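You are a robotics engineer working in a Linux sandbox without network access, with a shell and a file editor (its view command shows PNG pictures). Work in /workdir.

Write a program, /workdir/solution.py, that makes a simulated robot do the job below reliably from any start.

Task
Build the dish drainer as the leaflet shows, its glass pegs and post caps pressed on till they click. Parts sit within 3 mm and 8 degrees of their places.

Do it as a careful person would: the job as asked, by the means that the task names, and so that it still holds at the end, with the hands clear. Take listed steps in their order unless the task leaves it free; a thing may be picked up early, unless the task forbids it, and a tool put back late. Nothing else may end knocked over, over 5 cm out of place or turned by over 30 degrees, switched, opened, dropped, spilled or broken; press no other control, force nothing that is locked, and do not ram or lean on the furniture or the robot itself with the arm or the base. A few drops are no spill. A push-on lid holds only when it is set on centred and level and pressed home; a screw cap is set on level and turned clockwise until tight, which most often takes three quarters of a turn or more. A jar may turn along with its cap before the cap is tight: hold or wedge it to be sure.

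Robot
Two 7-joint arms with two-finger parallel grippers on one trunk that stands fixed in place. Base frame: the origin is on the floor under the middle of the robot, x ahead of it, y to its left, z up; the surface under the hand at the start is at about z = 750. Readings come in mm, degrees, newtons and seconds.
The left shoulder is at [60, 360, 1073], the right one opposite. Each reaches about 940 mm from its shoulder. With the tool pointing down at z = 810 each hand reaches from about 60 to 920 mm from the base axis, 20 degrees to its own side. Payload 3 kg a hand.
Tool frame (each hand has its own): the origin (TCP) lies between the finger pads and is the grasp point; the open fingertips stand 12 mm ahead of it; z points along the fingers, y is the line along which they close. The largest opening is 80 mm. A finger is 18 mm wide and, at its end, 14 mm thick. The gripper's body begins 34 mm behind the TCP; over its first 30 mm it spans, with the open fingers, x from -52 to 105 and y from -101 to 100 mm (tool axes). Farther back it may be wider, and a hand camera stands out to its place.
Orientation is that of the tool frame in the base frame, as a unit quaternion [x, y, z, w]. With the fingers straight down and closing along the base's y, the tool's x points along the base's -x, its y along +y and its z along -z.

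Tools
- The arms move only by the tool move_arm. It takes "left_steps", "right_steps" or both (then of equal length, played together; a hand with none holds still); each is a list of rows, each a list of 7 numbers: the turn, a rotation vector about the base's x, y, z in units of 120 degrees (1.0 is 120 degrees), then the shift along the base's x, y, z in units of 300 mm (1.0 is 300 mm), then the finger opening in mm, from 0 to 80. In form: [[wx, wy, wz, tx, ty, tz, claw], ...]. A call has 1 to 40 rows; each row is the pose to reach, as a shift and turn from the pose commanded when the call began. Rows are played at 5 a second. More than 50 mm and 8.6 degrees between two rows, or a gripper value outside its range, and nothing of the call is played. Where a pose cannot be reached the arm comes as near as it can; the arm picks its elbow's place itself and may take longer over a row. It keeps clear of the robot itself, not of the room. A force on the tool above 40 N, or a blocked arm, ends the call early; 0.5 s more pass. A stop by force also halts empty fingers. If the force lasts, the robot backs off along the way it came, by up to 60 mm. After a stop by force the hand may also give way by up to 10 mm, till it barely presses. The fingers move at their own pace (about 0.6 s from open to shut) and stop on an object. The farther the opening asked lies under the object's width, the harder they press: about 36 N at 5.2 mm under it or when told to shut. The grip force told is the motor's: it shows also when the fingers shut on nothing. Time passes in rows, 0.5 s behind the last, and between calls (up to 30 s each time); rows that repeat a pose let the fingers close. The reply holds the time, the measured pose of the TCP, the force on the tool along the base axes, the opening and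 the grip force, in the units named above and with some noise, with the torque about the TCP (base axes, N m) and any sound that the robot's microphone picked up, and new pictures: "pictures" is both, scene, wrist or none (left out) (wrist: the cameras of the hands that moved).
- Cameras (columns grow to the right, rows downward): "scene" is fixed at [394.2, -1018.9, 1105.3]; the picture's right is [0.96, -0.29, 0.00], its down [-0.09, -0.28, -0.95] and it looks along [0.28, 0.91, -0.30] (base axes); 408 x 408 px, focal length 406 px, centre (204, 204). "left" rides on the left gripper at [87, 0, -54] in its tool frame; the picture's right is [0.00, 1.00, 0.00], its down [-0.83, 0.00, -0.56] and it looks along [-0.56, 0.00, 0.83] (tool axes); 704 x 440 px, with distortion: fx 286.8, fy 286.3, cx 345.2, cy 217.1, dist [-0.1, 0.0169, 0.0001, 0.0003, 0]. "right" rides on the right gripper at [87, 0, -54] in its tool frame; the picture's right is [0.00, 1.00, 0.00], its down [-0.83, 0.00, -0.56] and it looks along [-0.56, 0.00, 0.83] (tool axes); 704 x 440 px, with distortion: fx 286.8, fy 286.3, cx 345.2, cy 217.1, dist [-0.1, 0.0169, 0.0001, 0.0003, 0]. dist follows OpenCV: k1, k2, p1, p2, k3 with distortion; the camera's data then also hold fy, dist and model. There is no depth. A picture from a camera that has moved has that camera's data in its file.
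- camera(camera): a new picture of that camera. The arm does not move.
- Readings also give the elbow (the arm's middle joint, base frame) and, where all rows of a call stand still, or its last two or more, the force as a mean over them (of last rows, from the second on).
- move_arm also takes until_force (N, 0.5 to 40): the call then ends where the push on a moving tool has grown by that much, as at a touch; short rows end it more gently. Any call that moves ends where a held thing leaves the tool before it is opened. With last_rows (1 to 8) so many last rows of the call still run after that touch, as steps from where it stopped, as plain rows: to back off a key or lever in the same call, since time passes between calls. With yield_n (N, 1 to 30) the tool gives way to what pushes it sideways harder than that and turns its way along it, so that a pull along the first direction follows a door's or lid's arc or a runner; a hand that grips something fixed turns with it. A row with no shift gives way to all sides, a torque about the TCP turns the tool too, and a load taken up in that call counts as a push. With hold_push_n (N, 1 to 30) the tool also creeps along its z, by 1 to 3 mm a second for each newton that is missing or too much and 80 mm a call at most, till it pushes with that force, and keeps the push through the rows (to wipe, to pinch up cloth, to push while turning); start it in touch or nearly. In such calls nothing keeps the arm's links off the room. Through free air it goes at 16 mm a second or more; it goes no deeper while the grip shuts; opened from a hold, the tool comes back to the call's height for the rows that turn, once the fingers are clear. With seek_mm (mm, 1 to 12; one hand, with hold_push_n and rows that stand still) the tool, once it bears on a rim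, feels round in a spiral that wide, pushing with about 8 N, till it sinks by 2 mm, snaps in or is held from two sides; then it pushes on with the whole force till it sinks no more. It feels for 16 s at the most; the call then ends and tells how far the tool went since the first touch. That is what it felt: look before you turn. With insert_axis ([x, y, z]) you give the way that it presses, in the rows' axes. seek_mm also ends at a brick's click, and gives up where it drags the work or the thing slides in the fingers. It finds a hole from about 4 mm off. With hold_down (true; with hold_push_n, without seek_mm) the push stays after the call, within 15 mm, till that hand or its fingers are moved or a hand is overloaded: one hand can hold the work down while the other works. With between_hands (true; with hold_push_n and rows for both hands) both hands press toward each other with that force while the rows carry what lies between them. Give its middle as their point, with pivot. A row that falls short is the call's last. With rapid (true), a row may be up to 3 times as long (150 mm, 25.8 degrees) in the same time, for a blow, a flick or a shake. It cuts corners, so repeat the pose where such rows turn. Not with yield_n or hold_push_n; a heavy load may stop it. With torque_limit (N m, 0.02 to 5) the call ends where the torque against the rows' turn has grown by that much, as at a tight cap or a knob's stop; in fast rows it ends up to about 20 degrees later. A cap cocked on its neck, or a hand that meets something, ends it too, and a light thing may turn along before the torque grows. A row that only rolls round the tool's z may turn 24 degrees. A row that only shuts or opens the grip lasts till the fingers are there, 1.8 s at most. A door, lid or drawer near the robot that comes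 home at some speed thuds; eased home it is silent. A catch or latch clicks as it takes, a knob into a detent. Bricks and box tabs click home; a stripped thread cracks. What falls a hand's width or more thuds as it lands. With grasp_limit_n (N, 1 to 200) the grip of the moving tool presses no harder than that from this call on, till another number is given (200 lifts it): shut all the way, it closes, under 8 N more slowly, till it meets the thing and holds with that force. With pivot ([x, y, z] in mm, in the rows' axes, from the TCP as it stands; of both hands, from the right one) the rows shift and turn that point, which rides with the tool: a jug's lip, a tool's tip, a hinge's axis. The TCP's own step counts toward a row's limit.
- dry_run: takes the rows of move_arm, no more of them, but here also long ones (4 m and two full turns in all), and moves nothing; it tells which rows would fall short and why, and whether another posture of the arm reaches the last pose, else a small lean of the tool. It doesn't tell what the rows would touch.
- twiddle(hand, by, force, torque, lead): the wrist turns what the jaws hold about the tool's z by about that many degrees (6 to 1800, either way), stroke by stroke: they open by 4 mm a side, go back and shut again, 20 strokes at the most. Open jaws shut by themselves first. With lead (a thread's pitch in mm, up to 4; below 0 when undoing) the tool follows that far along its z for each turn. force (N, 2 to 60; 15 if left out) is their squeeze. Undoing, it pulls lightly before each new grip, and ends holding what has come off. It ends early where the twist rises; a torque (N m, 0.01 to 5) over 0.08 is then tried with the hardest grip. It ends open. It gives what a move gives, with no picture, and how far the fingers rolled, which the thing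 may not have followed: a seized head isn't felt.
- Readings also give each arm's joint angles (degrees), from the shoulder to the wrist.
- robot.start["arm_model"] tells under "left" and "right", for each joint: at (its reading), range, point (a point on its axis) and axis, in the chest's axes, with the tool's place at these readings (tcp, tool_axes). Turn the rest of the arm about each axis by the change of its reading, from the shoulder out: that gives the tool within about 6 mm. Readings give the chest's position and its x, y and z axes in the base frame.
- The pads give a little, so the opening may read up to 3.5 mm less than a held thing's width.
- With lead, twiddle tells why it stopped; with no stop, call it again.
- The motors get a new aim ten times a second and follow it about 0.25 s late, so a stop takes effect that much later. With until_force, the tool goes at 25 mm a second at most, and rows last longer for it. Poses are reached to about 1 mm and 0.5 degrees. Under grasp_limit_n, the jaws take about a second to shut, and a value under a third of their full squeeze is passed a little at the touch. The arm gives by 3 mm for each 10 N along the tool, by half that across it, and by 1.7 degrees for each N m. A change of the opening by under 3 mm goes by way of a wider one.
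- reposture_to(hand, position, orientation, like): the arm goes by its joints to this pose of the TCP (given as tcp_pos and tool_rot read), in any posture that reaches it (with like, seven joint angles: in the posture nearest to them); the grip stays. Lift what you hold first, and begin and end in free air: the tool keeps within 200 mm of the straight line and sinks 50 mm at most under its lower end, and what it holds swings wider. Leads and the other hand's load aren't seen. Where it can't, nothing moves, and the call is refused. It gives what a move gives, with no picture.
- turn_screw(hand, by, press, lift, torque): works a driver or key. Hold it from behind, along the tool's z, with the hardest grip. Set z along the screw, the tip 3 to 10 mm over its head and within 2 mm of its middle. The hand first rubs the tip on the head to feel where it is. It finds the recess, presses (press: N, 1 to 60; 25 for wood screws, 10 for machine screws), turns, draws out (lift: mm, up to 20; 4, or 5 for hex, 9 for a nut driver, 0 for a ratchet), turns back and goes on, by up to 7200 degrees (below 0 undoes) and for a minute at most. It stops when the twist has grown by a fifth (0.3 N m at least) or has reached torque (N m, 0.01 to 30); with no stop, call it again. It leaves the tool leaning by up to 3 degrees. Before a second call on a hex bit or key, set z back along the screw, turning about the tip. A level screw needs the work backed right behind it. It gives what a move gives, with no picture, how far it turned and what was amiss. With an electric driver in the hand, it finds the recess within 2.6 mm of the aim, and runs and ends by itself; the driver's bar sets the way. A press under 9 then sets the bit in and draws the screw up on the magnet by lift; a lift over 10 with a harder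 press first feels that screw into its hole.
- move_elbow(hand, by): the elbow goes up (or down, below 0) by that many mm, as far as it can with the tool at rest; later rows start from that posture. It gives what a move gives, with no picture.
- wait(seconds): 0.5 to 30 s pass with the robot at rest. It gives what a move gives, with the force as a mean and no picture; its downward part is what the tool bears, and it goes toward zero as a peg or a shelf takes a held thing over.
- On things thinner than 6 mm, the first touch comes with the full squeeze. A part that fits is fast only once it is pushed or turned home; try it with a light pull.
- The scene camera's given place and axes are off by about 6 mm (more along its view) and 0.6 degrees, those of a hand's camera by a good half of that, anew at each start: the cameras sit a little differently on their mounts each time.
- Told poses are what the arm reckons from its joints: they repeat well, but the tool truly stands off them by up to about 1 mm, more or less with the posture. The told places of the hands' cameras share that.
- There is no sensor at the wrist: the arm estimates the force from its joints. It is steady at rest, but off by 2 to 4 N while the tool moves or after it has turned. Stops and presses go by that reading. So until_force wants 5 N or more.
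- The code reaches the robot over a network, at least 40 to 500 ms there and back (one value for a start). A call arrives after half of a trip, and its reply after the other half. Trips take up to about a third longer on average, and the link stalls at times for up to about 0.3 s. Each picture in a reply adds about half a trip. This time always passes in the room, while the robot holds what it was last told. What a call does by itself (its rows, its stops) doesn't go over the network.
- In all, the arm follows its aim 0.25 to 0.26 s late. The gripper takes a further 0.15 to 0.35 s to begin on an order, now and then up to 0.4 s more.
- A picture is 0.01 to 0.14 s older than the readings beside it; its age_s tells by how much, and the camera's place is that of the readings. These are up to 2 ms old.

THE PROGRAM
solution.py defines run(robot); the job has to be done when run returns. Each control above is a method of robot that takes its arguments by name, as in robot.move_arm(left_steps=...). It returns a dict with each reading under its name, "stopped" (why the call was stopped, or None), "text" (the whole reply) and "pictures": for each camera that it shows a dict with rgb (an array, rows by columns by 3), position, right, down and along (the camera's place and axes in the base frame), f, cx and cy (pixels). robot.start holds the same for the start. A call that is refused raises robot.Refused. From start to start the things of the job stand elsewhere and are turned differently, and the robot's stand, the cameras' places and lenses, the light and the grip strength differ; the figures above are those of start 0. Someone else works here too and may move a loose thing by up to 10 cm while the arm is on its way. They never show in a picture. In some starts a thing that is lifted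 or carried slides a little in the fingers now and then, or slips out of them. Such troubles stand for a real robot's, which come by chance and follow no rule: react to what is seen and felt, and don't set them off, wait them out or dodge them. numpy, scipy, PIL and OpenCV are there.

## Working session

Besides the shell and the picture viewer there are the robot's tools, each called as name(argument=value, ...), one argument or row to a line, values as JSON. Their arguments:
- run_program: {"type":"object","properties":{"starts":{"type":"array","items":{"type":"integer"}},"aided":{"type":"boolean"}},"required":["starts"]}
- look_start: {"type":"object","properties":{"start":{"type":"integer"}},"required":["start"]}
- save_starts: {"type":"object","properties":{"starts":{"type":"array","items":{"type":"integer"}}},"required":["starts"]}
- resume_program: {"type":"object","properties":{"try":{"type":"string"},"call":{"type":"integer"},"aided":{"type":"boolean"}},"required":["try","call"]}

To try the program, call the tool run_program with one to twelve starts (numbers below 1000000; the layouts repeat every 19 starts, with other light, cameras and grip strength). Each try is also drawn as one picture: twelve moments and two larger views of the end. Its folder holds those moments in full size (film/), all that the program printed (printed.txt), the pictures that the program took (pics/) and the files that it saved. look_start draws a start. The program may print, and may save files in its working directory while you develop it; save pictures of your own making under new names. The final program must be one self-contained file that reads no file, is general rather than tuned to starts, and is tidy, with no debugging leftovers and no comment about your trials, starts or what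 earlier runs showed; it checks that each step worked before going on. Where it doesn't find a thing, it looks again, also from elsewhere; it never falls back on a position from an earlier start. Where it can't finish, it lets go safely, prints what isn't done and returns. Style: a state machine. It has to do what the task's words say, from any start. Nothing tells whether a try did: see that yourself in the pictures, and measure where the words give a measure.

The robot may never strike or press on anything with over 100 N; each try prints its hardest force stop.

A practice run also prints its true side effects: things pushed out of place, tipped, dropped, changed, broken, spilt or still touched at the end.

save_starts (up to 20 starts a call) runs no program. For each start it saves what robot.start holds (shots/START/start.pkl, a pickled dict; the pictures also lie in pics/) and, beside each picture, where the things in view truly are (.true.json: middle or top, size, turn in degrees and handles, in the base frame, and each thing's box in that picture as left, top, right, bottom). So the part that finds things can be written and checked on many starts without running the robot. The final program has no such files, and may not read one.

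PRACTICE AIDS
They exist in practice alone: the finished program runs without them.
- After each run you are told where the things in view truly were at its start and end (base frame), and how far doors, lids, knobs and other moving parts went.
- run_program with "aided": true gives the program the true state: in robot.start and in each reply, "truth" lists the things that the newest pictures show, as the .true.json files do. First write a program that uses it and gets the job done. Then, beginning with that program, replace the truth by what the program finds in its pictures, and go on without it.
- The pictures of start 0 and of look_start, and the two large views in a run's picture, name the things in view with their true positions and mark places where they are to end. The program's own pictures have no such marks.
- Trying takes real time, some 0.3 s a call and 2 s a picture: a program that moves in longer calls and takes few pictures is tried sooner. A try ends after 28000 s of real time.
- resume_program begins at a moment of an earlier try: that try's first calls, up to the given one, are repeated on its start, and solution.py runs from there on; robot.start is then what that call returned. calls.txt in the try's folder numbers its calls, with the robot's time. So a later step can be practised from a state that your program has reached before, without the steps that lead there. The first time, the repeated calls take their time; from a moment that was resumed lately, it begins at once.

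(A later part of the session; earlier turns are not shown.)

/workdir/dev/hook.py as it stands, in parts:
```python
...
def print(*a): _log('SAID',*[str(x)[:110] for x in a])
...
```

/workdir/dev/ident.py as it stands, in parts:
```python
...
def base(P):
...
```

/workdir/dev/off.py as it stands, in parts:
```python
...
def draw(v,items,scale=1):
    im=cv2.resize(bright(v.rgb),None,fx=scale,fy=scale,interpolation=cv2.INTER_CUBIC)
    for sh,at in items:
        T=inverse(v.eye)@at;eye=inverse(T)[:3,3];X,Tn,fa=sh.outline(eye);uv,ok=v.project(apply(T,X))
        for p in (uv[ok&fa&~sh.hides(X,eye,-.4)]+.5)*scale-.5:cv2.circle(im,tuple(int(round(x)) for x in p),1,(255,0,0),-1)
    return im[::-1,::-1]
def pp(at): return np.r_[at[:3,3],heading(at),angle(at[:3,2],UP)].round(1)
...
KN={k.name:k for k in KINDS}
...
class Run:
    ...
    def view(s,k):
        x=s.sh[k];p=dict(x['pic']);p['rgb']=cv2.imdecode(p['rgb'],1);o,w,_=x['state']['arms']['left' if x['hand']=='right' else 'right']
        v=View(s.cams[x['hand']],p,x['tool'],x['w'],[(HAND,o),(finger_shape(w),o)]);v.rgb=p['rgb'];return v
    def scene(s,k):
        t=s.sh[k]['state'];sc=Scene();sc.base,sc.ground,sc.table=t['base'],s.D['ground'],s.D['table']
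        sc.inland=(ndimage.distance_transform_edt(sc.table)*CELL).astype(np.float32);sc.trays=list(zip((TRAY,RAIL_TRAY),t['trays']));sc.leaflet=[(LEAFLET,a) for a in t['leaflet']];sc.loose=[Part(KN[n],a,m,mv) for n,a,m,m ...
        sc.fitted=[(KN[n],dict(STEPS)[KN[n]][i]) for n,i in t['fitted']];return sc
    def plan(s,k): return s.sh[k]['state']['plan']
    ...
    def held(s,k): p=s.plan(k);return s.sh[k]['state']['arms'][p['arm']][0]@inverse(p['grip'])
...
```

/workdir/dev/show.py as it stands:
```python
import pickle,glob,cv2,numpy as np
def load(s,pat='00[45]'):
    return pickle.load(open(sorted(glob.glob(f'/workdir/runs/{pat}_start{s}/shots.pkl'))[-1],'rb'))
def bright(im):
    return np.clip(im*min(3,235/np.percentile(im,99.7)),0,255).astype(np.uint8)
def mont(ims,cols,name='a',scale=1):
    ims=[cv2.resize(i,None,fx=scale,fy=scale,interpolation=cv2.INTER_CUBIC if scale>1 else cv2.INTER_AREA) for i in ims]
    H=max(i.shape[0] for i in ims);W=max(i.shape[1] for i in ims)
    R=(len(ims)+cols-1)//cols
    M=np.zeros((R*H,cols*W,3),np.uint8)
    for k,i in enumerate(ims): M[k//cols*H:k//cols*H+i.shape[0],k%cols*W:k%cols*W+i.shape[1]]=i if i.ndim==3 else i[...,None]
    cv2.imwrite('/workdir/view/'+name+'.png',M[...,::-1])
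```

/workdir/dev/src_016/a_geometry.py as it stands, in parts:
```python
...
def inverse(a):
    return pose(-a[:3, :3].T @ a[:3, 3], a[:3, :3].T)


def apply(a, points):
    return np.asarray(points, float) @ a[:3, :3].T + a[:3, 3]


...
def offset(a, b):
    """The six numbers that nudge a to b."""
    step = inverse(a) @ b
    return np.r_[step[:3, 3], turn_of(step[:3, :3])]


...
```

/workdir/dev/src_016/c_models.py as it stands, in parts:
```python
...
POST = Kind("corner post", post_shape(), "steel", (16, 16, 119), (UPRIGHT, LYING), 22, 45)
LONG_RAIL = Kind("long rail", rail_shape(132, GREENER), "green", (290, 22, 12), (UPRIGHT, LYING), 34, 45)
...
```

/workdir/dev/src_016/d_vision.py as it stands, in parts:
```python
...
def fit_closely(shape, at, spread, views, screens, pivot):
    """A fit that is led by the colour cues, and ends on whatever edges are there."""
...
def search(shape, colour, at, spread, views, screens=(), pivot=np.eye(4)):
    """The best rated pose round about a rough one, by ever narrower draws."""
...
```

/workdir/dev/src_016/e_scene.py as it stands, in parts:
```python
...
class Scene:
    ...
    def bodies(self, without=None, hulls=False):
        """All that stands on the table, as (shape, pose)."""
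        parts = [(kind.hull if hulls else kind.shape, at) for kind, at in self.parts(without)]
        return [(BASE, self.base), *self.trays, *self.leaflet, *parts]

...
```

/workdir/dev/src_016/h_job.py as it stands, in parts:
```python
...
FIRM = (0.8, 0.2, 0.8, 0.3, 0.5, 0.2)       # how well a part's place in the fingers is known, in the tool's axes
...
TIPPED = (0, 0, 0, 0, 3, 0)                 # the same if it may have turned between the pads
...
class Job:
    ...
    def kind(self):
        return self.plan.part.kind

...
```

```bash
cd /workdir; grep "insert\|back_out" runs/016_start112/trace.txt | awk '$1>650 && $1<690' | cut -c1-200; grep -n "def mont" -A8 dev/show.py; cd dev; cat > /tmp/a.py <<'E'
from off import *
R=Run('016_start112');ims=[]
for k in (77,78,79,82):
    v=R.view(k);p=R.plan(k);held=R.held(k);sc=R.scene(k)
    its=[(LONG_RAIL.shape,held)]
    if k in(79,82):
        at=search(LONG_RAIL.shape,LONG_RAIL.colour,held,TIPPED,[v],sc.bodies(),p['grip']);at,q=fit_closely(LONG_RAIL.shape,at,TIPPED,[v],sc.bodies(),p['grip']);print(k,offset(held,at),q,fit_closely(LONG_RAIL.shape,held,FIRM,[v],sc.bodies(),p['grip'])[1])
    ims.append(draw(v,its))
    print(pp(p['grip']),p['grip'][:3,:3].round(2).tolist())
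mont(ims,2)
E
PYTHONPATH=. python /tmp/a.py
```

```text
654.30 insert r 3 [640.5 -81.7 897.3] err [-0.6 0.0 -0.9] [-0.0 0.1 -0.1] F [0.9 0.4 -0.8] w 21.40 q (22 36 3 91 5 67 21)  
655.30 insert r 2 [640.3 -81.7 896.3] err [-0.3 0.0 0.5] [-0.0 0.1 -0.1] F [0.4 -0.5 -2.0] w 21.40 q (22 36 3 91 5 67 21)  
656.20 insert r 2 [640.4 -81.7 896.5] err [-0.2 0.0 0.3] [-0.0 0.1 -0.1] F [0.5 -1.1 -2.3] w 21.40 q (22 36 3 91 5 67 21)  
657.20 insert r 2 [640.4 -81.7 896.4] err [0.4 0.4 0.2] [0.4 -0.4 -0.1] F [-0.4 -1.3 -0.4] w 21.40 q (22 35 3 92 5 66 21)  
658.20 insert r 2 [640.6 -81.6 896.4] err [-0.1 -0.0 -0.3] [-0.2 -0.1 0.4] F [-0.2 0.3 -1.0] w 21.40 q (22 36 3 91 5 67 21)  
659.10 insert r 2 [640.5 -81.7 896.2] err [0.3 -0.2 -0.2] [0.2 0.3 -0.2] F [0.4 -0.1 -1.6] w 21.40 q (22 36 3 91 5 67 21)  
660.30 insert r 3 [640.5 -81.7 884.3] err [0.1 -0.1 0.4] [-0.2 -0.3 -0.2] F [-0.6 1.5 -0.3] w 21.40 q (22 36 3 92 5 66 21) {'until_force': 8} 
661.30 insert r 2 [640.6 -81.8 884.7] err [-0.1 0.0 -0.1] [0.0 0.0 0.0] F [-0.2 1.5 0.0] w 21.40 q (22 36 3 92 5 66 21) {'pictures': 'wrist'} 
663.20 back_out r 6 [640.6 -82.0 917.8] err [-0.2 -0.3 -0.3] [-0.0 0.1 -0.0] F [-1.1 0.9 -1.7] w 21.40 q (22 34 3 91 5 69 22)  
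677.00 insert r 3 [640.5 -81.7 897.2] err [0.0 0.3 -0.1] [-0.2 0.2 0.4] F [-0.8 0.9 -0.5] w 21.40 q (22 36 3 91 5 68 21)  
678.00 insert r 2 [640.6 -81.6 896.5] err [0.3 -0.2 0.3] [-0.1 -0.0 -0.3] F [-1.3 0.7 -0.5] w 21.40 q (22 36 3 91 5 67 22)  
679.00 insert r 2 [640.7 -81.7 896.4] err [0.3 0.0 0.1] [-0.1 0.0 -0.1] F [-0.4 0.8 -1.3] w 21.40 q (22 36 3 91 5 67 22)  
680.00 insert r 2 [640.7 -81.7 896.3] err [0.3 -0.0 0.3] [-0.1 0.0 -0.1] F [-0.8 0.3 -0.6] w 21.40 q (22 36 3 91 5 67 22)  
680.90 insert r 2 [640.7 -81.7 896.3] err [-0.7 0.2 -0.3] [0.6 0.1 -0.1] F [-0.1 0.0 0.0] w 21.40 q (22 36 3 91 5 67 21)  
681.90 insert r 2 [640.3 -81.6 896.1] err [0.4 -0.3 -0.3] [-0.4 -0.2 0.4] F [-0.7 0.1 -0.6] w 21.40 q (22 36 3 91 4 67 21)  
683.10 insert r 3 [640.5 -81.7 884.2] err [0.1 0.3 0.2] [0.1 0.2 -0.2] F [0.1 0.7 -0.8] w 21.40 q (22 37 3 91 5 66 21) {'until_force': 8} 
684.00 insert r 2 [640.7 -81.4 884.3] err [0.0 -0.1 0.1] [0.0 0.0 0.0] F [-0.3 0.8 0.1] w 21.40 q (22 37 3 91 5 66 21) {'pictures': 'wrist'} 
686.00 back_out r 6 [640.4 -81.6 916.9] err [-0.4 0.0 -0.5] [-0.0 -0.0 0.0] F [0.5 0.7 -1.1] w 21.40 q (22 34 3 91 5 69 22)  
6:def mont(ims,cols,name='a',scale=1):
7-    ims=[cv2.resize(i,None,fx=scale,fy=scale,interpolation=cv2.INTER_CUBIC if scale>1 else cv2.INTER_AREA) for i in ims]
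8-    H=max(i.shape[0] for i in ims);W=max(i.shape[1] for i in ims)
9-    R=(len(ims)+cols-1)//cols
10-    M=np.zeros((R*H,cols*W,3),np.uint8)
11-    for k,i in enumerate(ims): M[k//cols*H:k//cols*H+i.shape[0],k%cols*W:k%cols*W+i.shape[1]]=i if i.ndim==3 else i[...,None]
12-    cv2.imwrite('/workdir/view/'+name+'.png',M[...,::-1])Traceback (most recent call last):
  File "/tmp/a.py", line 1, in <module>
    from off import *
  File "/workdir/dev/off.py", line 2, in <module>
    from show import *
  File "/workdir/dev/show.py", line 1, in <module>
    import pickle,glob,cv2,numpy as np
ModuleNotFoundError: No module named 'cv2'
```

View /workdir/view/a.png

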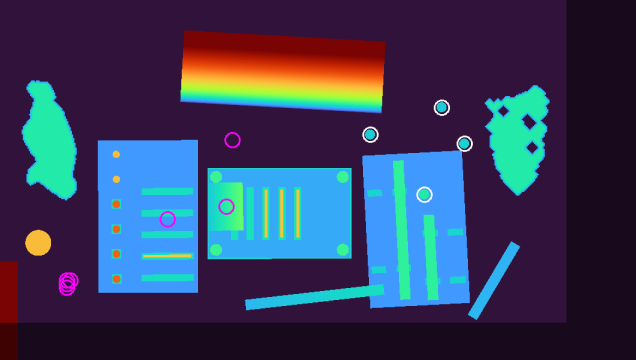

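```bash
cd /workdir/dev; cp /tmp/a.py t1.py; python t1.py
```

```text
[105.3   0.   14.6 180.  165. ] [[-0.97, -0.0, -0.26], [0.0, 1.0, 0.0], [0.26, 0.0, -0.97]]
[105.3   0.   14.6 180.  165. ] [[-0.97, -0.0, -0.26], [0.0, 1.0, 0.0], [0.26, 0.0, -0.97]]
79 [ 0.27  0.   -1.91 -0.   -1.04 -0.  ] 0.8600064630930623 0.9114206271246076
[105.5   0.1  14.2 180.  165. ] [[-0.97, 0.0, -0.26], [0.0, 1.0, 0.0], [0.26, 0.0, -0.97]]
82 [ 0.3   0.   -2.12 -0.   -1.15 -0.  ] 0.8446809928864241 0.8614421647352477
[105.6   0.1  14.1 180.  164.9] [[-0.97, 0.0, -0.26], [0.0, 1.0, 0.0], [0.26, 0.0, -0.97]]
```

View /workdir/view/a.png

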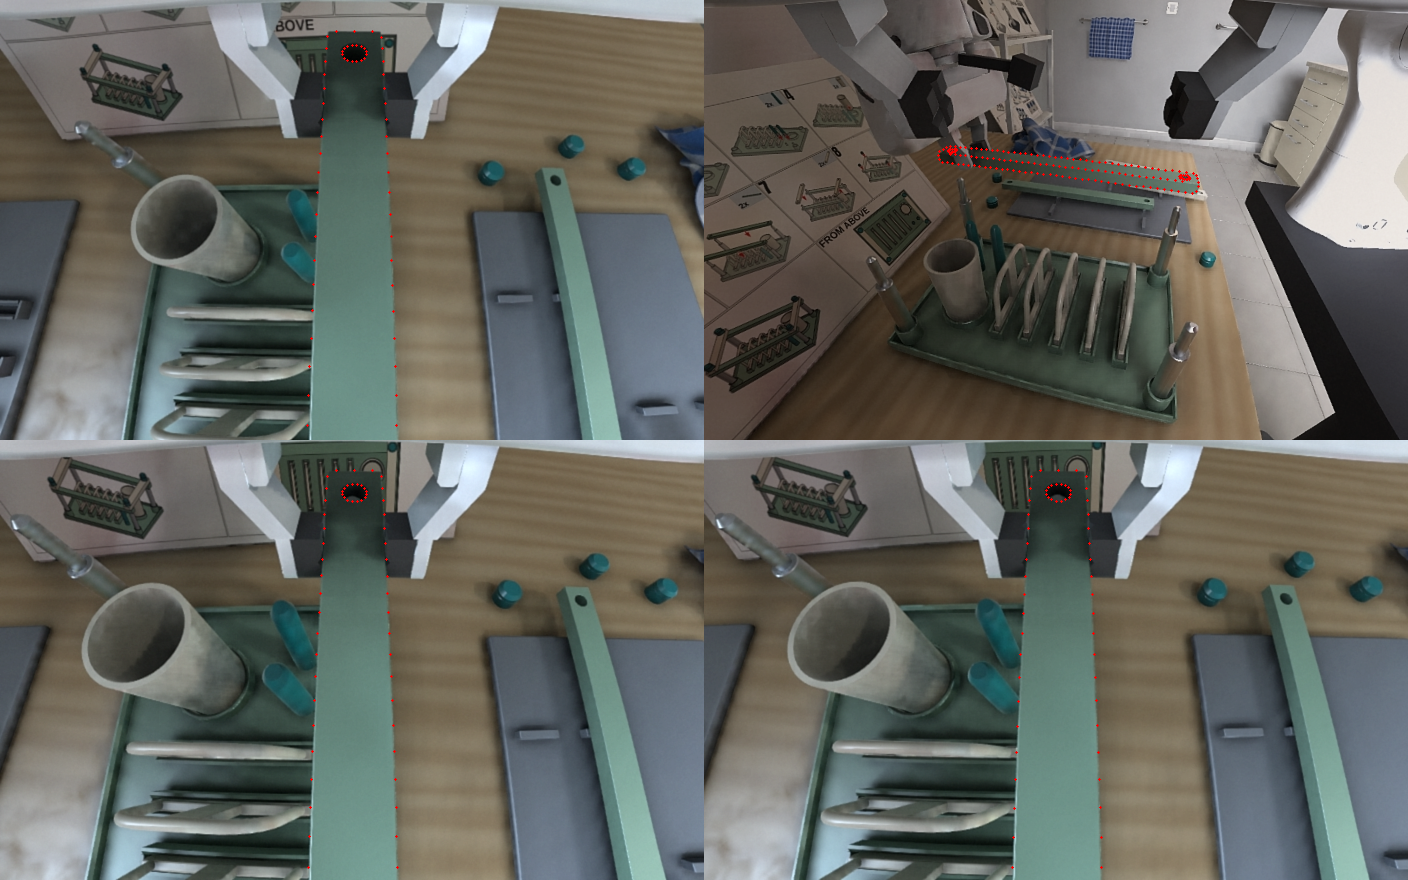

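```bash
cd /workdir/dev; cat > t1.py <<'E'
from off import *
R=Run('016_start115');ims=[]
for k in (71,72,73,74,75,76,77,79,80,82):
    v=R.view(k);p=R.plan(k);held=R.held(k);sc=R.scene(k)
    its=[(LONG_RAIL.shape,held)]
    at=search(LONG_RAIL.shape,LONG_RAIL.colour,held,TIPPED,[v],sc.bodies(),p['grip']);at,q=fit_closely(LONG_RAIL.shape,at,TIPPED,[v],sc.bodies(),p['grip']);print(k,R.sh[k]['tag'],offset(held,at),round(q,2),pp(p['grip']),p['goal'][:3,3])
    if k in(71,72,73,75):ims.append(draw(v,its+[(POST.shape,sc.base@s) for kk,s in sc.fitted if kk is POST]))
mont(ims,2)
E
python t1.py;  grep "insert\|back_out" ../runs/016_start115/trace.txt | awk '$1>719 && $1<760' | cut -c1-170
```

```text
71 align [ 0.22  0.   -0.68 -0.   -0.87 -0.  ] 0.9 [ 44.9   0.   14.2 180.  179.8] [614.52 130.52 844.75]
72 align [ 0.06  0.   -0.2  -0.   -0.25 -0.  ] 0.78 [ 44.9   0.   14.2 180.  179.8] [614.52 130.52 844.75]
73 insert [ 1.41  0.   -3.87 -0.   -4.99 -0.  ] 0.9 [ 45.2   0.   14.3 180.  179.5] [612.9  130.59 844.33]
74 align [ 1.89  0.   -4.97 -0.   -6.44 -0.  ] 0.91 [ 45.2   0.   14.3 180.  179.5] [612.9  130.59 844.33]
75 align [ 1.12  0.   -3.14 -0.   -4.03 -0.  ] 0.77 [ 45.2   0.   14.3 180.  179.5] [612.9  130.59 844.33]
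76 insert [ 0.42  0.02 -1.27  0.   -1.52 -0.02] 0.91 [  47.9    0.2   15.2 -179.8  175.4] [613.64 130.97 844.7 ]
77 align [ 0.52  0.03 -1.55  0.01 -1.86 -0.03] 0.91 [  47.9    0.2   15.2 -179.8  175.4] [613.64 130.97 844.7 ]
79 insert [ 0.74  0.03 -2.17  0.01 -2.6  -0.04] 0.9 [  48.     0.2   15.2 -179.8  175.4] [614.33 131.21 844.48]
80 align [ 0.53  0.02 -1.57  0.   -1.89 -0.03] 0.91 [  48.     0.2   15.2 -179.8  175.4] [614.33 131.21 844.48]
82 insert [ 0.36  0.02 -1.08  0.   -1.3  -0.02] 0.87 [  47.9    0.2   15.3 -179.8  175.3] [612.52 129.8  844.4 ]
721.50 insert r 3 [569.2 119.2 896.6] err [0.4 0.8 -0.1] [0.0 0.3 0.5] F [1.1 -1.8 -0.5] w 21.20 q (41 37 3 91 -2 52 -150)  
722.90 insert r 2 [569.4 119.5 895.9] err [0.1 0.0 0.1] [0.0 0.1 -0.2] F [0.6 -0.6 -2.1] w 21.20 q (41 37 3 91 -2 52 -150)  
724.30 insert r 2 [569.3 119.3 895.7] err [-0.3 0.1 -0.2] [0.3 -0.4 -0.0] F [1.6 -1.6 -2.0] w 21.20 q (41 37 2 92 -2 51 -150)  
725.60 insert r 2 [569.1 119.3 895.6] err [-0.2 0.1 -0.5] [-0.3 -0.1 -0.0] F [0.4 -0.5 -0.5] w 21.20 q (41 37 2 91 -3 51 -150)  
727.10 insert r 3 [569.2 119.2 883.6] err [0.2 -0.0 0.7] [0.0 0.3 0.1] F [0.5 -0.1 0.3] w 21.20 q (41 38 3 91 -2 51 -150) {'until_force': 8} 
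728.40 insert r 2 [569.4 119.2 884.3] err [-0.3 0.2 -0.3] [-0.0 0.1 -0.1] F [0.3 0.3 0.8] w 21.20 q (41 38 3 91 -2 51 -150) {'pictures': 'wrist'} 
730.80 back_out r 6 [569.2 119.2 916.9] err [0.2 -0.2 0.5] [0.0 -0.1 -0.0] F [0.1 -2.1 -2.7] w 21.20 q (41 36 3 90 -2 54 -150)  
747.80 insert r 3 [567.3 118.8 897.9] err [-0.4 -0.2 0.2] [0.2 -0.2 0.1] F [-0.3 0.2 -1.5] w 21.20 q (42 35 2 95 -6 46 -147)  
749.10 insert r 2 [567.1 118.7 897.3] err [-0.0 0.2 -0.6] [0.0 -0.2 0.1] F [-0.6 0.2 0.2] w 21.20 q (42 35 2 95 -6 46 -147)  
750.40 insert r 2 [567.2 118.8 896.8] err [0.1 -0.0 0.4] [-0.3 0.0 0.1] F [1.4 0.3 -0.1] w 21.20 q (42 36 2 94 -6 47 -147)  
752.10 insert r 4 [567.3 118.8 884.9] err [0.1 -0.1 -0.0] [0.1 -0.1 0.1] F [1.4 -0.5 0.6] w 21.20 q (42 36 2 95 -6 45 -147) {'until_force': 8} 
753.60 insert r 2 [567.4 118.6 884.9] err [0.0 -0.1 0.1] [0.0 0.0 0.0] F [0.9 0.1 0.7] w 21.20 q (42 36 2 95 -6 45 -147) {'pictures': 'wrist'} 
756.00 back_out r 6 [567.4 118.5 917.8] err [-0.3 0.0 0.7] [-0.0 -0.0 -0.0] F [-0.8 0.0 -2.1] w 21.20 q (42 34 3 95 -6 48 -147)  
```

View /workdir/view/a.png

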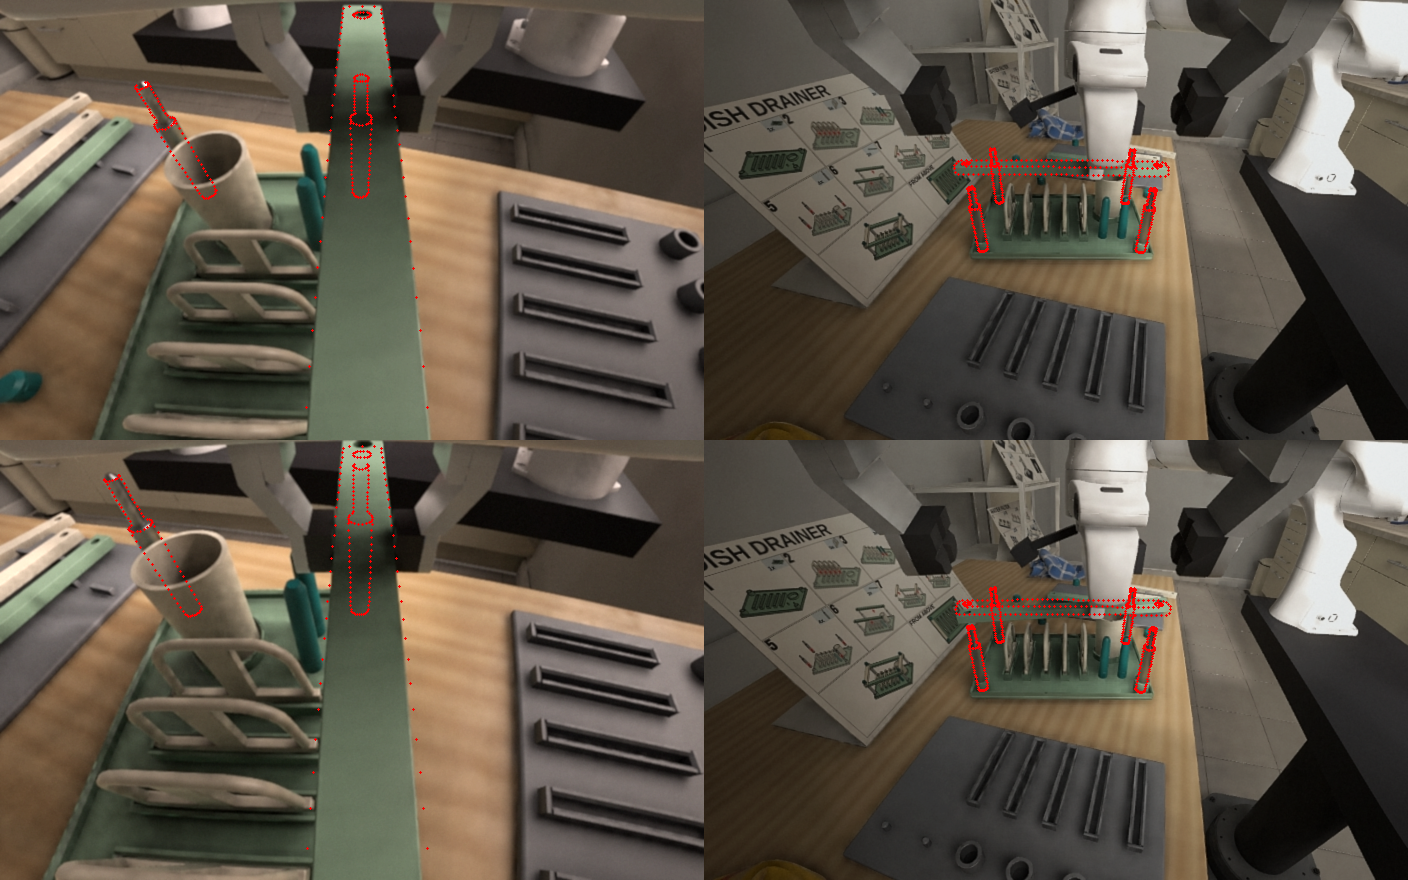

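```bash
cd /workdir/dev; cat > t1.py <<'E'
from off import *
from multiprocessing import Pool
def one(n):
    R=Run(n);o=n[-3:]+':'
    for k,x in enumerate(R.sh):
        if x['tag']!='insert':continue
        p=R.plan(k);kind=KN[p['kind']];j=max(i for i in range(k) if R.sh[i]['hand']==x['hand']);ends=np.outer((-.45,.45),(kind.size[0],0,0));h=[]
        for i in(j,k):
            v=R.view(i);held=R.sh[i]['state']['arms'][p['arm']][0]@inverse(p['grip']);b=R.scene(k).bodies()
            at=search(kind.shape,kind.colour,held,TIPPED,[v],b,p['grip']);at,q=fit_closely(kind.shape,at,TIPPED,[v],b,p['grip']);h.append((apply(at,ends)-apply(held,ends))[:,2])
        o+=f" {kind.name[0]}{abs(p['grip'][0,3]):.0f}:{np.abs(h[1]).max():.1f}/{(h[1]-h[0]).max():.1f}"
    return o
for o in Pool(2).imap(one,[f'016_start{s}' for s in range(112,122)]+['015_start107']):print(o)
E
OMP_NUM_THREADS=1 python t1.py; grep -n "914.80\|898.90" -B8 ../runs/016_start114/trace.txt | head -12 | cut -c1-200; grep -n "== post cap" -A4 ../runs/016_start114/log.txt | sed -n 1,18p | cut -c1-180
```

```text
112: l106:4.3/0.1 l106:4.7/0.1 l106:5.2/0.2 l106:4.9/0.2 l0:1.2/1.0 l1:0.3/0.3 s16:0.0/0.0 s17:0.2/1.5
113: l16:0.3/0.1 l1:2.0/0.2 s0:0.3/0.1 s0:0.1/0.0
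114: l0:0.5/1.7 l1:0.2/0.3 s30:0.1/0.2 s0:0.1/0.1
115: l45:15.2/6.6 l48:4.7/0.4 l48:8.1/0.9 l48:4.0/1.3 l46:0.4/0.0 l0:0.5/0.1 s46:0.1/0.2 s0:0.3/0.8
116: l15:0.5/0.1 l4:0.0/0.0 s0:0.4/0.1 s30:2.1/2.9
117: l1:0.7/0.0 l29:0.6/2.0 s30:0.1/0.0 s0:0.4/0.1
118: l0:4.8/5.0 l1:0.2/0.2 l1:0.6/0.8 s1:0.1/0.1 s0:0.1/0.1
119: l1:0.9/0.9 l30:1.6/0.9 s0:0.1/0.2 s1:0.4/0.1
120: l60:3.7/4.9 l1:0.4/0.0 s30:0.2/0.1 s1:0.8/0.1
121: l30:0.1/0.3 l0:1.6/0.2 s0:0.7/0.4 s0:0.0/0.0
107: l13:6.5/0.9 l13:4.3/0.6 l14:1.4/0.3 l0:0.3/1.0 s45:0.1/0.0 s0:0.2/0.0
433-879.00 verify r 2 [590.9 -46.8 944.4] err [0.0 0.1 0.1] [-0.0 -0.2 -0.2] F [-0.6 -1.0 -1.1] w 30.40 q (12 21 19 111 -8 49 -54) {'pictures': 'wrist'} 
434-885.30 inspect r 16 [878.8 -339.9 834.2] err [1.0 0.0 0.3] [0.0 -0.2 -0.2] F [1.0 -0.2 0.3] w 30.40 q (-4 58 8 73 -41 26 -126)  
435-886.40 inspect r 2 [879.8 -339.9 834.5] err [-0.2 0.3 -0.4] [0.0 0.1 0.0] F [1.2 -0.3 -0.2] w 30.40 q (-4 58 8 73 -41 26 -126) {'pictures': 'wrist'} 
436-888.00 inspect r 3 [837.7 -442.0 834.2] err [-0.5 0.2 -0.3] [0.1 -0.4 0.5] F [1.0 1.3 -1.9] w 30.40 q (-14 51 8 87 -43 16 -130)  
437-890.10 inspect r 2 [837.0 -442.0 834.2] err [0.0 0.0 0.0] [0.0 0.0 0.0] F [0.5 0.5 -1.0] w 30.40 q (-14 51 8 87 -43 17 -130) {'pictures': 'wrist'} 
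438-892.60 grasp r 2 [837.0 -442.1 834.2] err [0.0 0.0 -0.1] [0.0 0.0 0.0] F [0.3 0.5 -1.4] w 37.40 q (-14 51 8 87 -43 17 -130)  
439-894.30 grasp r 4 [894.8 -405.3 787.1] err [0.5 -0.3 0.4] [-0.1 0.1 -0.3] F [2.7 -0.5 -0.5] w 37.40 q (-9 67 9 64 -40 25 -133)  
440-896.60 grasp r 2 [894.8 -405.2 787.2] err [0.0 0.0 -0.1] [0.0 0.0 0.0] F [2.9 0.0 -0.9] w 37.40 q (-9 67 9 64 -40 25 -133) {'pictures': 'wrist'} 
441:898.90 grasp r 6 [894.8 -405.3 764.9] err [0.3 0.0 0.8] [0.1 0.0 0.2] F [-1.6 1.0 1.1] w 37.40 q (-9 70 9 61 -40 24 -133) {'until_force': 8} ((stopped in row 6 (right hand) the force on the tool p
442-900.70 grasp r 3 [895.1 -405.2 765.8] err [0.0 -0.1 0.1] [0.0 0.0 0.0] F [-1.7 0.8 1.0] w 19.90 q (-9 70 9 61 -40 24 -133)  
443-902.40 grasp r 5 [895.1 -405.3 790.9] err [0.1 -0.4 0.3] [-0.1 0.1 -0.1] F [-2.4 0.5 -0.6] w 19.90 q (-10 67 10 64 -40 25 -133)  
444-907.40 carry r 21 [801.9 26.6 919.4] err [-0.5 0.2 0.1] [0.0 -0.3 -0.0] F [-2.1 -1.4 0.6] w 19.90 q (11 54 24 72 -44 33 -141)  
2:choose  t36 3s  == post cap right 6.10 [773.3 -456.1 764.8] -> [596.5 -277.5 778.5] tilt 90 DOWN89 lean 0 0
3-SAID Setback: a post cap lies otherwise than it seemed
4-inspect #8-9 t75 2s (0.81 [0.0 -7.0 8.2 -50.3 92.9 92.9])
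5-choose  t75 1s  == plate hoop right 0.69 [526.7 196.8 794.3] -> [630.6 -48.3 759.9] tilt 0 seat lean 0 0
6-inspect #10-11 t87 1s (0.77 [0.7 -0.6 0.6 0.0 0.0 0.0])
--
116:choose  t879 2s  == post cap right 5.57 [895.4 -405.9 757.7] -> [801.6 26.5 869.6] tilt 0 seat lean 30 30
117-inspect #111-112 t890 1s (0.76 [-0.5 0.7 0.9 0.0 0.0 -19.5])
118-   ! right 898.90 None stopped in row 6 (right hand): the force on the tool passed its limit at 40 N (the readings are from after the stop); the commande (895.10 -405.60 765.50
119-grasp #113-113 t902 0s (0.72)
120-align #114-114 t909 0s (0.95 0.82 [-1.4 2.2 -0.3]) base (0.67) [-0.4 -0.3 -0.4 0.1]
--
124:choose  t922 1s  == post cap right 3.18 [878.0 -352.5 758.1] -> [800.6 -125.0 869.7] tilt 0 seat lean 15 15
125-inspect #116-117 t935 2s (0.81 [0.7 0.6 -0.1 0.0 0.0 40.9])
126-grasp #118-118 t946 0s (0.78)
127-align #119-119 t951 0s (0.93 0.75 [-8.8 7.7 17.3]) base (0.69) [0.0 0.7 0.3 -0.1]
128-   ! right 959.80 snap  (801.70 -125.90 883.70) 20.10
--
```

```bash
cd /workdir; sed -n '/^def finger_shape/,/^HAND/p' src/c_models.py; cat src/f_arm.py
```

```text
def finger_shape(opening):
    shape = Shape()
    for side in (-1, 1):
        shape.box(0, side * (opening / 2 + 7), 9.6, 12, 6.5, 7)
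        shape.box(0, side * (opening / 2 + 7), -9, 9.6, 9, 7)
        shape.box(0, side * (opening / 2 + 13), -20, -8, 10, 8)
        shape.box(0, side * (opening / 2 + 16), -38, -20, 11, 12)
    return shape


def hand_shape():
    """The palm, the camera with its bracket, and the wrist."""
    shape = Shape()
    shape.box(0, 0, -70, -36, 21, 101)
    shape.box(0, 0, -125, -70, 30, 108)
    shape.box(-36, 0, -95, -50, 16, 40)
    shape.box(89, 0, -76, -38, 17, 18)
    shape.box(50, 0, -110, -64, 25, 8)
    shape.box(0, 0, -155, -108, 36, 90)
    shape.cylinder(0, 0, -260, -108, 48)
    return shape


UPRIGHT, LYING, INVERTED = (pose(rotation=turn((roll, 0, 0))) for roll in (0, 90, 180))


@dataclass(eq=False)
class Kind:
    """A sort of part. Its frame has the origin under its middle and z up."""
    name: str
    shape: Shape
    colour: str
    size: tuple         # along x, y and z
    postures: tuple     # how it can come to rest
    depth: float        # how far it travels in or on its mate
    topple: float       # how far it may lean when it is let go to lie flat
    clicks: bool = False

    @property
    def is_round(self):
        return self.size[0] == self.size[1]

    @property
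    def trace(self):
        """The colour that it is sought by."""
        return "shine" if self.colour == "steel" else self.colour

    @property
    def middle(self):
        return pose((0, 0, self.size[2] / 2))

    @cached_property
    def hull(self):
        """The room that it takes up."""
        shape = Shape()
        if self.is_round:
            shape.cylinder(0, 0, 0, self.size[2], self.size[0] / 2)
        else:
            shape.box(0, 0, 0, self.size[2], self.size[0] / 2, self.size[1] / 2)
        return shape

    def resting(self, posture, x, y, level, yaw):
        """Its pose when it rests with its middle over a spot."""
        return flat(x, y, level + self.extent(posture)[2] / 2, yaw) @ posture @ inverse(self.middle)

    def slack(self, propped):
        """How far a rough pose may be off, with x along its length."""
        if self.size[0] > 150:
            return 4, 4, 5, 12 * propped, 3, 2
        return 5, 5, 5, 10 * propped, 15 * propped, 15

    def extent(self, posture):
        return np.abs(posture[:3, :3]) @ self.size


HOOP = Kind("plate hoop", hoop_shape(), "cream", (100, 6, 73), (UPRIGHT, LYING), 14, 55)
PEG = Kind("glass peg", peg_shape(), "teal", (15, 15, 80), (UPRIGHT, LYING), 13, 45, clicks=True)
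CUP = Kind("cutlery cup", cup_shape(), "cream", (54, 54, 88), (UPRIGHT, LYING, INVERTED), 12, 0)
POST = Kind("corner post", post_shape(), "steel", (16, 16, 119), (UPRIGHT, LYING), 22, 45)
LONG_RAIL = Kind("long rail", rail_shape(132, GREENER), "green", (290, 22, 12), (UPRIGHT, LYING), 34, 45)
SHORT_RAIL = Kind("short rail", rail_shape(76, PALER), "cream", (178, 22, 12), (UPRIGHT, LYING), 22, 45)
CAP = Kind("post cap", cap_shape(), "teal", (21, 21, 17), (UPRIGHT, LYING, INVERTED), 10, 24, clicks=True)

HAND = hand_shape()
# ---------------------------------------------------------------- the arms

DOWN = np.diag([-1.0, 1.0, -1.0])


class Blocked(Exception):
    """A move ended short of its goal."""


class Dropped(Exception):
    """The fingers have lost what they held."""


def tool_pose(position, yaw=0.0, pitch=0.0):
    """At yaw 0 the camera looks ahead; pitch turns it further down."""
    return pose(position, turn((0, 0, yaw)) @ turn((0, pitch, 0)) @ DOWN)


def camera_pose(position, yaw, pitch):
    """The tool's pose that puts its camera at a position."""
    return tool_pose(position, yaw, pitch) @ pose(-Camera.NOMINAL[:3, 3])


def excess(value, easy, limit):
    """A cost that grows from nothing at easy, and is endless beyond the limit."""
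    share = np.maximum((value - easy) / (limit - easy), 0)
    return np.where(share > 1, np.inf, 2 * share ** 2)


class Arm:
    """One arm with its gripper and camera."""

    def __init__(self, robot, side):
        self.robot, self.side, self.sign = robot, side, 1 if side == "left" else -1
        self.shoulder = np.add(robot.start["chest position"], robot.start["arm_model"][side]["point"][0])
        self.rest = tool_pose((300, self.sign * 380, 1050))
        self.ready = tool_pose((510, self.sign * 360, 1010))    # unfolded far enough to turn the tool
        self.camera = Camera()
        self.reply = robot.start
        self.bias = np.eye(4)
        self.opening = 80.0
        self.held_width = 0.0
        self.heard = ""

    def read(self, name):
        return self.reply[f"{self.side}_{name}"]

    @property
    def reading(self):
        return pose(self.read("tcp_pos"), Rotation.from_quat(self.read("tool_rot")).as_matrix())

    @property
    def at(self):
        return self.reading @ self.bias

    @property
    def width(self):
        return self.read("gripper_width")

    @property
    def clicked(self):
        """Whether a catch was heard to take, and not to come undone since."""
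        return max(self.heard.rfind("snap"), self.heard.rfind("click")) > self.heard.rfind("pop")

    @property
    def resting(self):
        return bool(distance(self.at, self.rest) < 20)

    @property
    def bodies(self):
        """The hand and the wrist as (shape, pose)."""
        wrist = Shape()
        for x, y, z in self.posture(self.at[None])[1][0]:
            wrist.cylinder(x, y, z, z + 40, 40)
        return [(HAND, self.at), (finger_shape(self.width), self.at), (wrist, np.eye(4))]

    def span(self, x, y):
        return np.hypot(x - self.shoulder[0], y - self.shoulder[1])

    def posture(self, poses):
        """For each pose of the tool, how awkward it is with the elbow up, and points round the wrist and elbow."""
        z = poses[:, :3, 2]
        head = poses[:, :3, 3] - 207 * z - self.shoulder
        outward = unit(head * [1, 1, 0])
        link = radial = unit(outward - z * dot(outward, z)[:, None])
        for _ in range(8):
            wrist = head - 88 * link
            span, outward = norm(wrist), unit(wrist * [1, 1, 0])
            slope = np.arccos(np.clip((span ** 2 + 392.8 ** 2 - 326.6 ** 2) / (785.6 * span), -1, 1))
            slope = (slope - np.arcsin(wrist[:, 2] / span))[:, None]
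            forearm = np.cos(slope + 0.21) * outward - np.sin(slope + 0.21) * UP
            across = forearm - z * dot(forearm, z)[:, None]
            link = unit(link + unit(across) * np.sign(dot(across, radial))[:, None])
        side, hinge = np.cross(UP, outward), np.cross(link, z)
        bend = np.degrees(np.arctan2(dot(forearm, link), dot(forearm, z)))
        roll = np.degrees(np.arccos(np.clip(dot(side, hinge), -1, 1)))
        twist = -self.sign * np.degrees(np.arctan2(dot(poses[:, :3, 0], hinge), -dot(poses[:, :3, 0], link)))
        cost = (excess(span, 620, 708) + excess(span, 340, 225) + 3 * excess(bend, 25, -22) + excess(roll, 20, 85)
                + excess(np.abs((twist + 225) % 360 - 180), 100, 146)
                + excess(norm((head + self.shoulder)[:, :2] - self.rest[:2, 3] * (1, -1)), 340, 250))
        elbow = wrist - 392.8 * (np.cos(slope) * outward - np.sin(slope) * UP) - 170 * side * dot(z, side)[:, None]
        points = [wrist + self.sign * out * hinge - drop * UP for out in (-135, -60, 0, 65) for drop in (0, 58)]
        points += [head, elbow + 115 * side, (elbow + wrist) / 2 + 75 * side]
        return cost, np.stack(points, 1) + self.shoulder

    def path(self, poses, step=45.0):
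        """Poses no more than a row apart that lead through the given ones, round the way that the wrist allows."""
        keys = []
        for at in poses:
            lean = swing(-UP, at[:3, 2])
            bearing = np.degrees(np.arctan2(*(at[:3, 3] - self.shoulder)[1::-1])) - 45 * self.sign
            yaw = bearing + (heading(lean.T @ at[:3, :3] @ DOWN) - bearing + 180) % 360 - 180
            keys.append(np.r_[at[:3, 3], turn_of(lean), yaw])
        between = []
        for a, b in zip(keys, keys[1:]):
            count = max(norm((b - a)[:3]) / step, (norm((b - a)[3:6]) + abs(b[6] - a[6])) / 8)
            between.extend(np.linspace(a, b, int(count) + 2)[1:])
        return [pose(key[:3], turn(key[3:6]) @ turn((0, 0, key[6])) @ DOWN) for key in between]

    def _steps(self, path):
        start = self.at
        rows = [[*turn_of(at[:3, :3] @ start[:3, :3].T) / 120, *(at - start)[:3, 3] / 300, self.opening] for at in path]
        return {f"{self.side}_steps": np.array(rows).tolist()}

    def _take(self, reply):
        self.reply = reply
        self.heard += str(reply.get("heard", ""))
        if self.held_width and self.width < 2:
            self.held_width = 0.0
            raise Dropped

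    def play(self, path, **options):
        """Send a path; false if it was stopped."""
        for first in range(0, len(path), 22):
            self._take(self.robot.move_arm(**self._steps(path[first:first + 22]), **options))
            if self.reply["stopped"]:
                return False
        return True

    def reaches(self, poses):
        return "fall short" not in self.robot.dry_run(**self._steps(self.path([self.at, *poses])[::-3][::-1]))["text"]

    def move(self, *poses, step=45.0):
        for way in (poses, poses[-1:]):
            if not self.play(self.path([self.at, *way], step)):
                raise Blocked(self.reply["stopped"])
            miss = offset(self.at, poses[-1])
            if norm(miss[:3]) < 6 and norm(miss[3:]) < 3:
                return
            if norm(miss[:3]) > 20 or norm(self.read("force")) > 12:
                break
        raise Blocked(f"the {self.side} arm fell short")

    def touch(self, goal, force, step=4.0):
        """Move slowly until the goal or a touch; true at a touch."""
        return not self.play(self.path([self.at, goal], step), until_force=force)

    def wiggle(self, twist):
        """Bear down lightly and circle, so that a part that stands on a chamfer slides in."""
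        low = shifted(self.at, -2.5 * UP)
        phases = np.linspace(0, 4 * np.pi, 19)
        radii = 2.2 * np.sqrt(np.abs(np.sin(phases / 4)))
        self.play([low] + [flat(*low[:3, 3] + radius * np.array([np.cos(phase), np.sin(phase), 0]),
                                twist * np.sin(1.5 * phase)) @ pose(rotation=low[:3, :3])
                           for radius, phase in zip(radii, phases)])

    def settle(self, goal, points=((0, 0, 0),), within=0.5):
        """Correct the pose until points that ride with the tool stand over their places."""
        for _ in range(5):
            if norm((apply(self.at, points) - apply(goal, points)) * [1, 1, 0.5]).max() < within:
                return
            self.play([nudged(self.at, 0.65 * offset(self.at, goal))] * 2)

    def raise_elbow(self):
        """The elbow stays where earlier moves left it; put it back on top."""
        side = unit(np.cross(UP, apply(self.at, (0, 0, -207)) - self.shoulder))
        if abs(dot(side, self.read("elbow") - self.shoulder)) > 35 and abs(dot(side, self.at[:3, 2])) < 0.2:
            self._take(self.robot.move_elbow(hand=self.side, by=200))

    def unwind(self):
        """Many turns the same way round wind up the shoulder; go back to a posture like the first one."""
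        if np.abs(self.read("joint angles"))[[0, 2]].max() > 75:
            self._take(self.robot.reposture_to(hand=self.side, position=self.read("tcp_pos"),
                                               orientation=self.read("tool_rot"),
                                               like=self.robot.start[f"{self.side}_joint angles"]))

    def open(self, opening):
        self.opening, self.held_width = float(min(opening, 80)), 0.0
        for _ in range(3):
            self.play([self.at] * 2)
            if abs(self.width - self.opening) < 1.5:
                return

    def shut(self):
        self.opening = 0.0
        self.play([self.at] * 3)

    def look(self, screens=()):
        self.play([self.at] * 2, pictures="wrist")
        picture = self.reply["pictures"][self.side]
        axes = Rotation.from_matrix(np.transpose([picture[name] for name in ("right", "down", "along")])).as_matrix()
        told = pose(picture["position"], axes) @ inverse(Camera.NOMINAL)
        self.bias = inverse(self.reading) @ pose((told + self.reading)[:3, 3] / 2, told[:3, :3])
        return View(self.camera, picture, self.at, self.width, screens)
```

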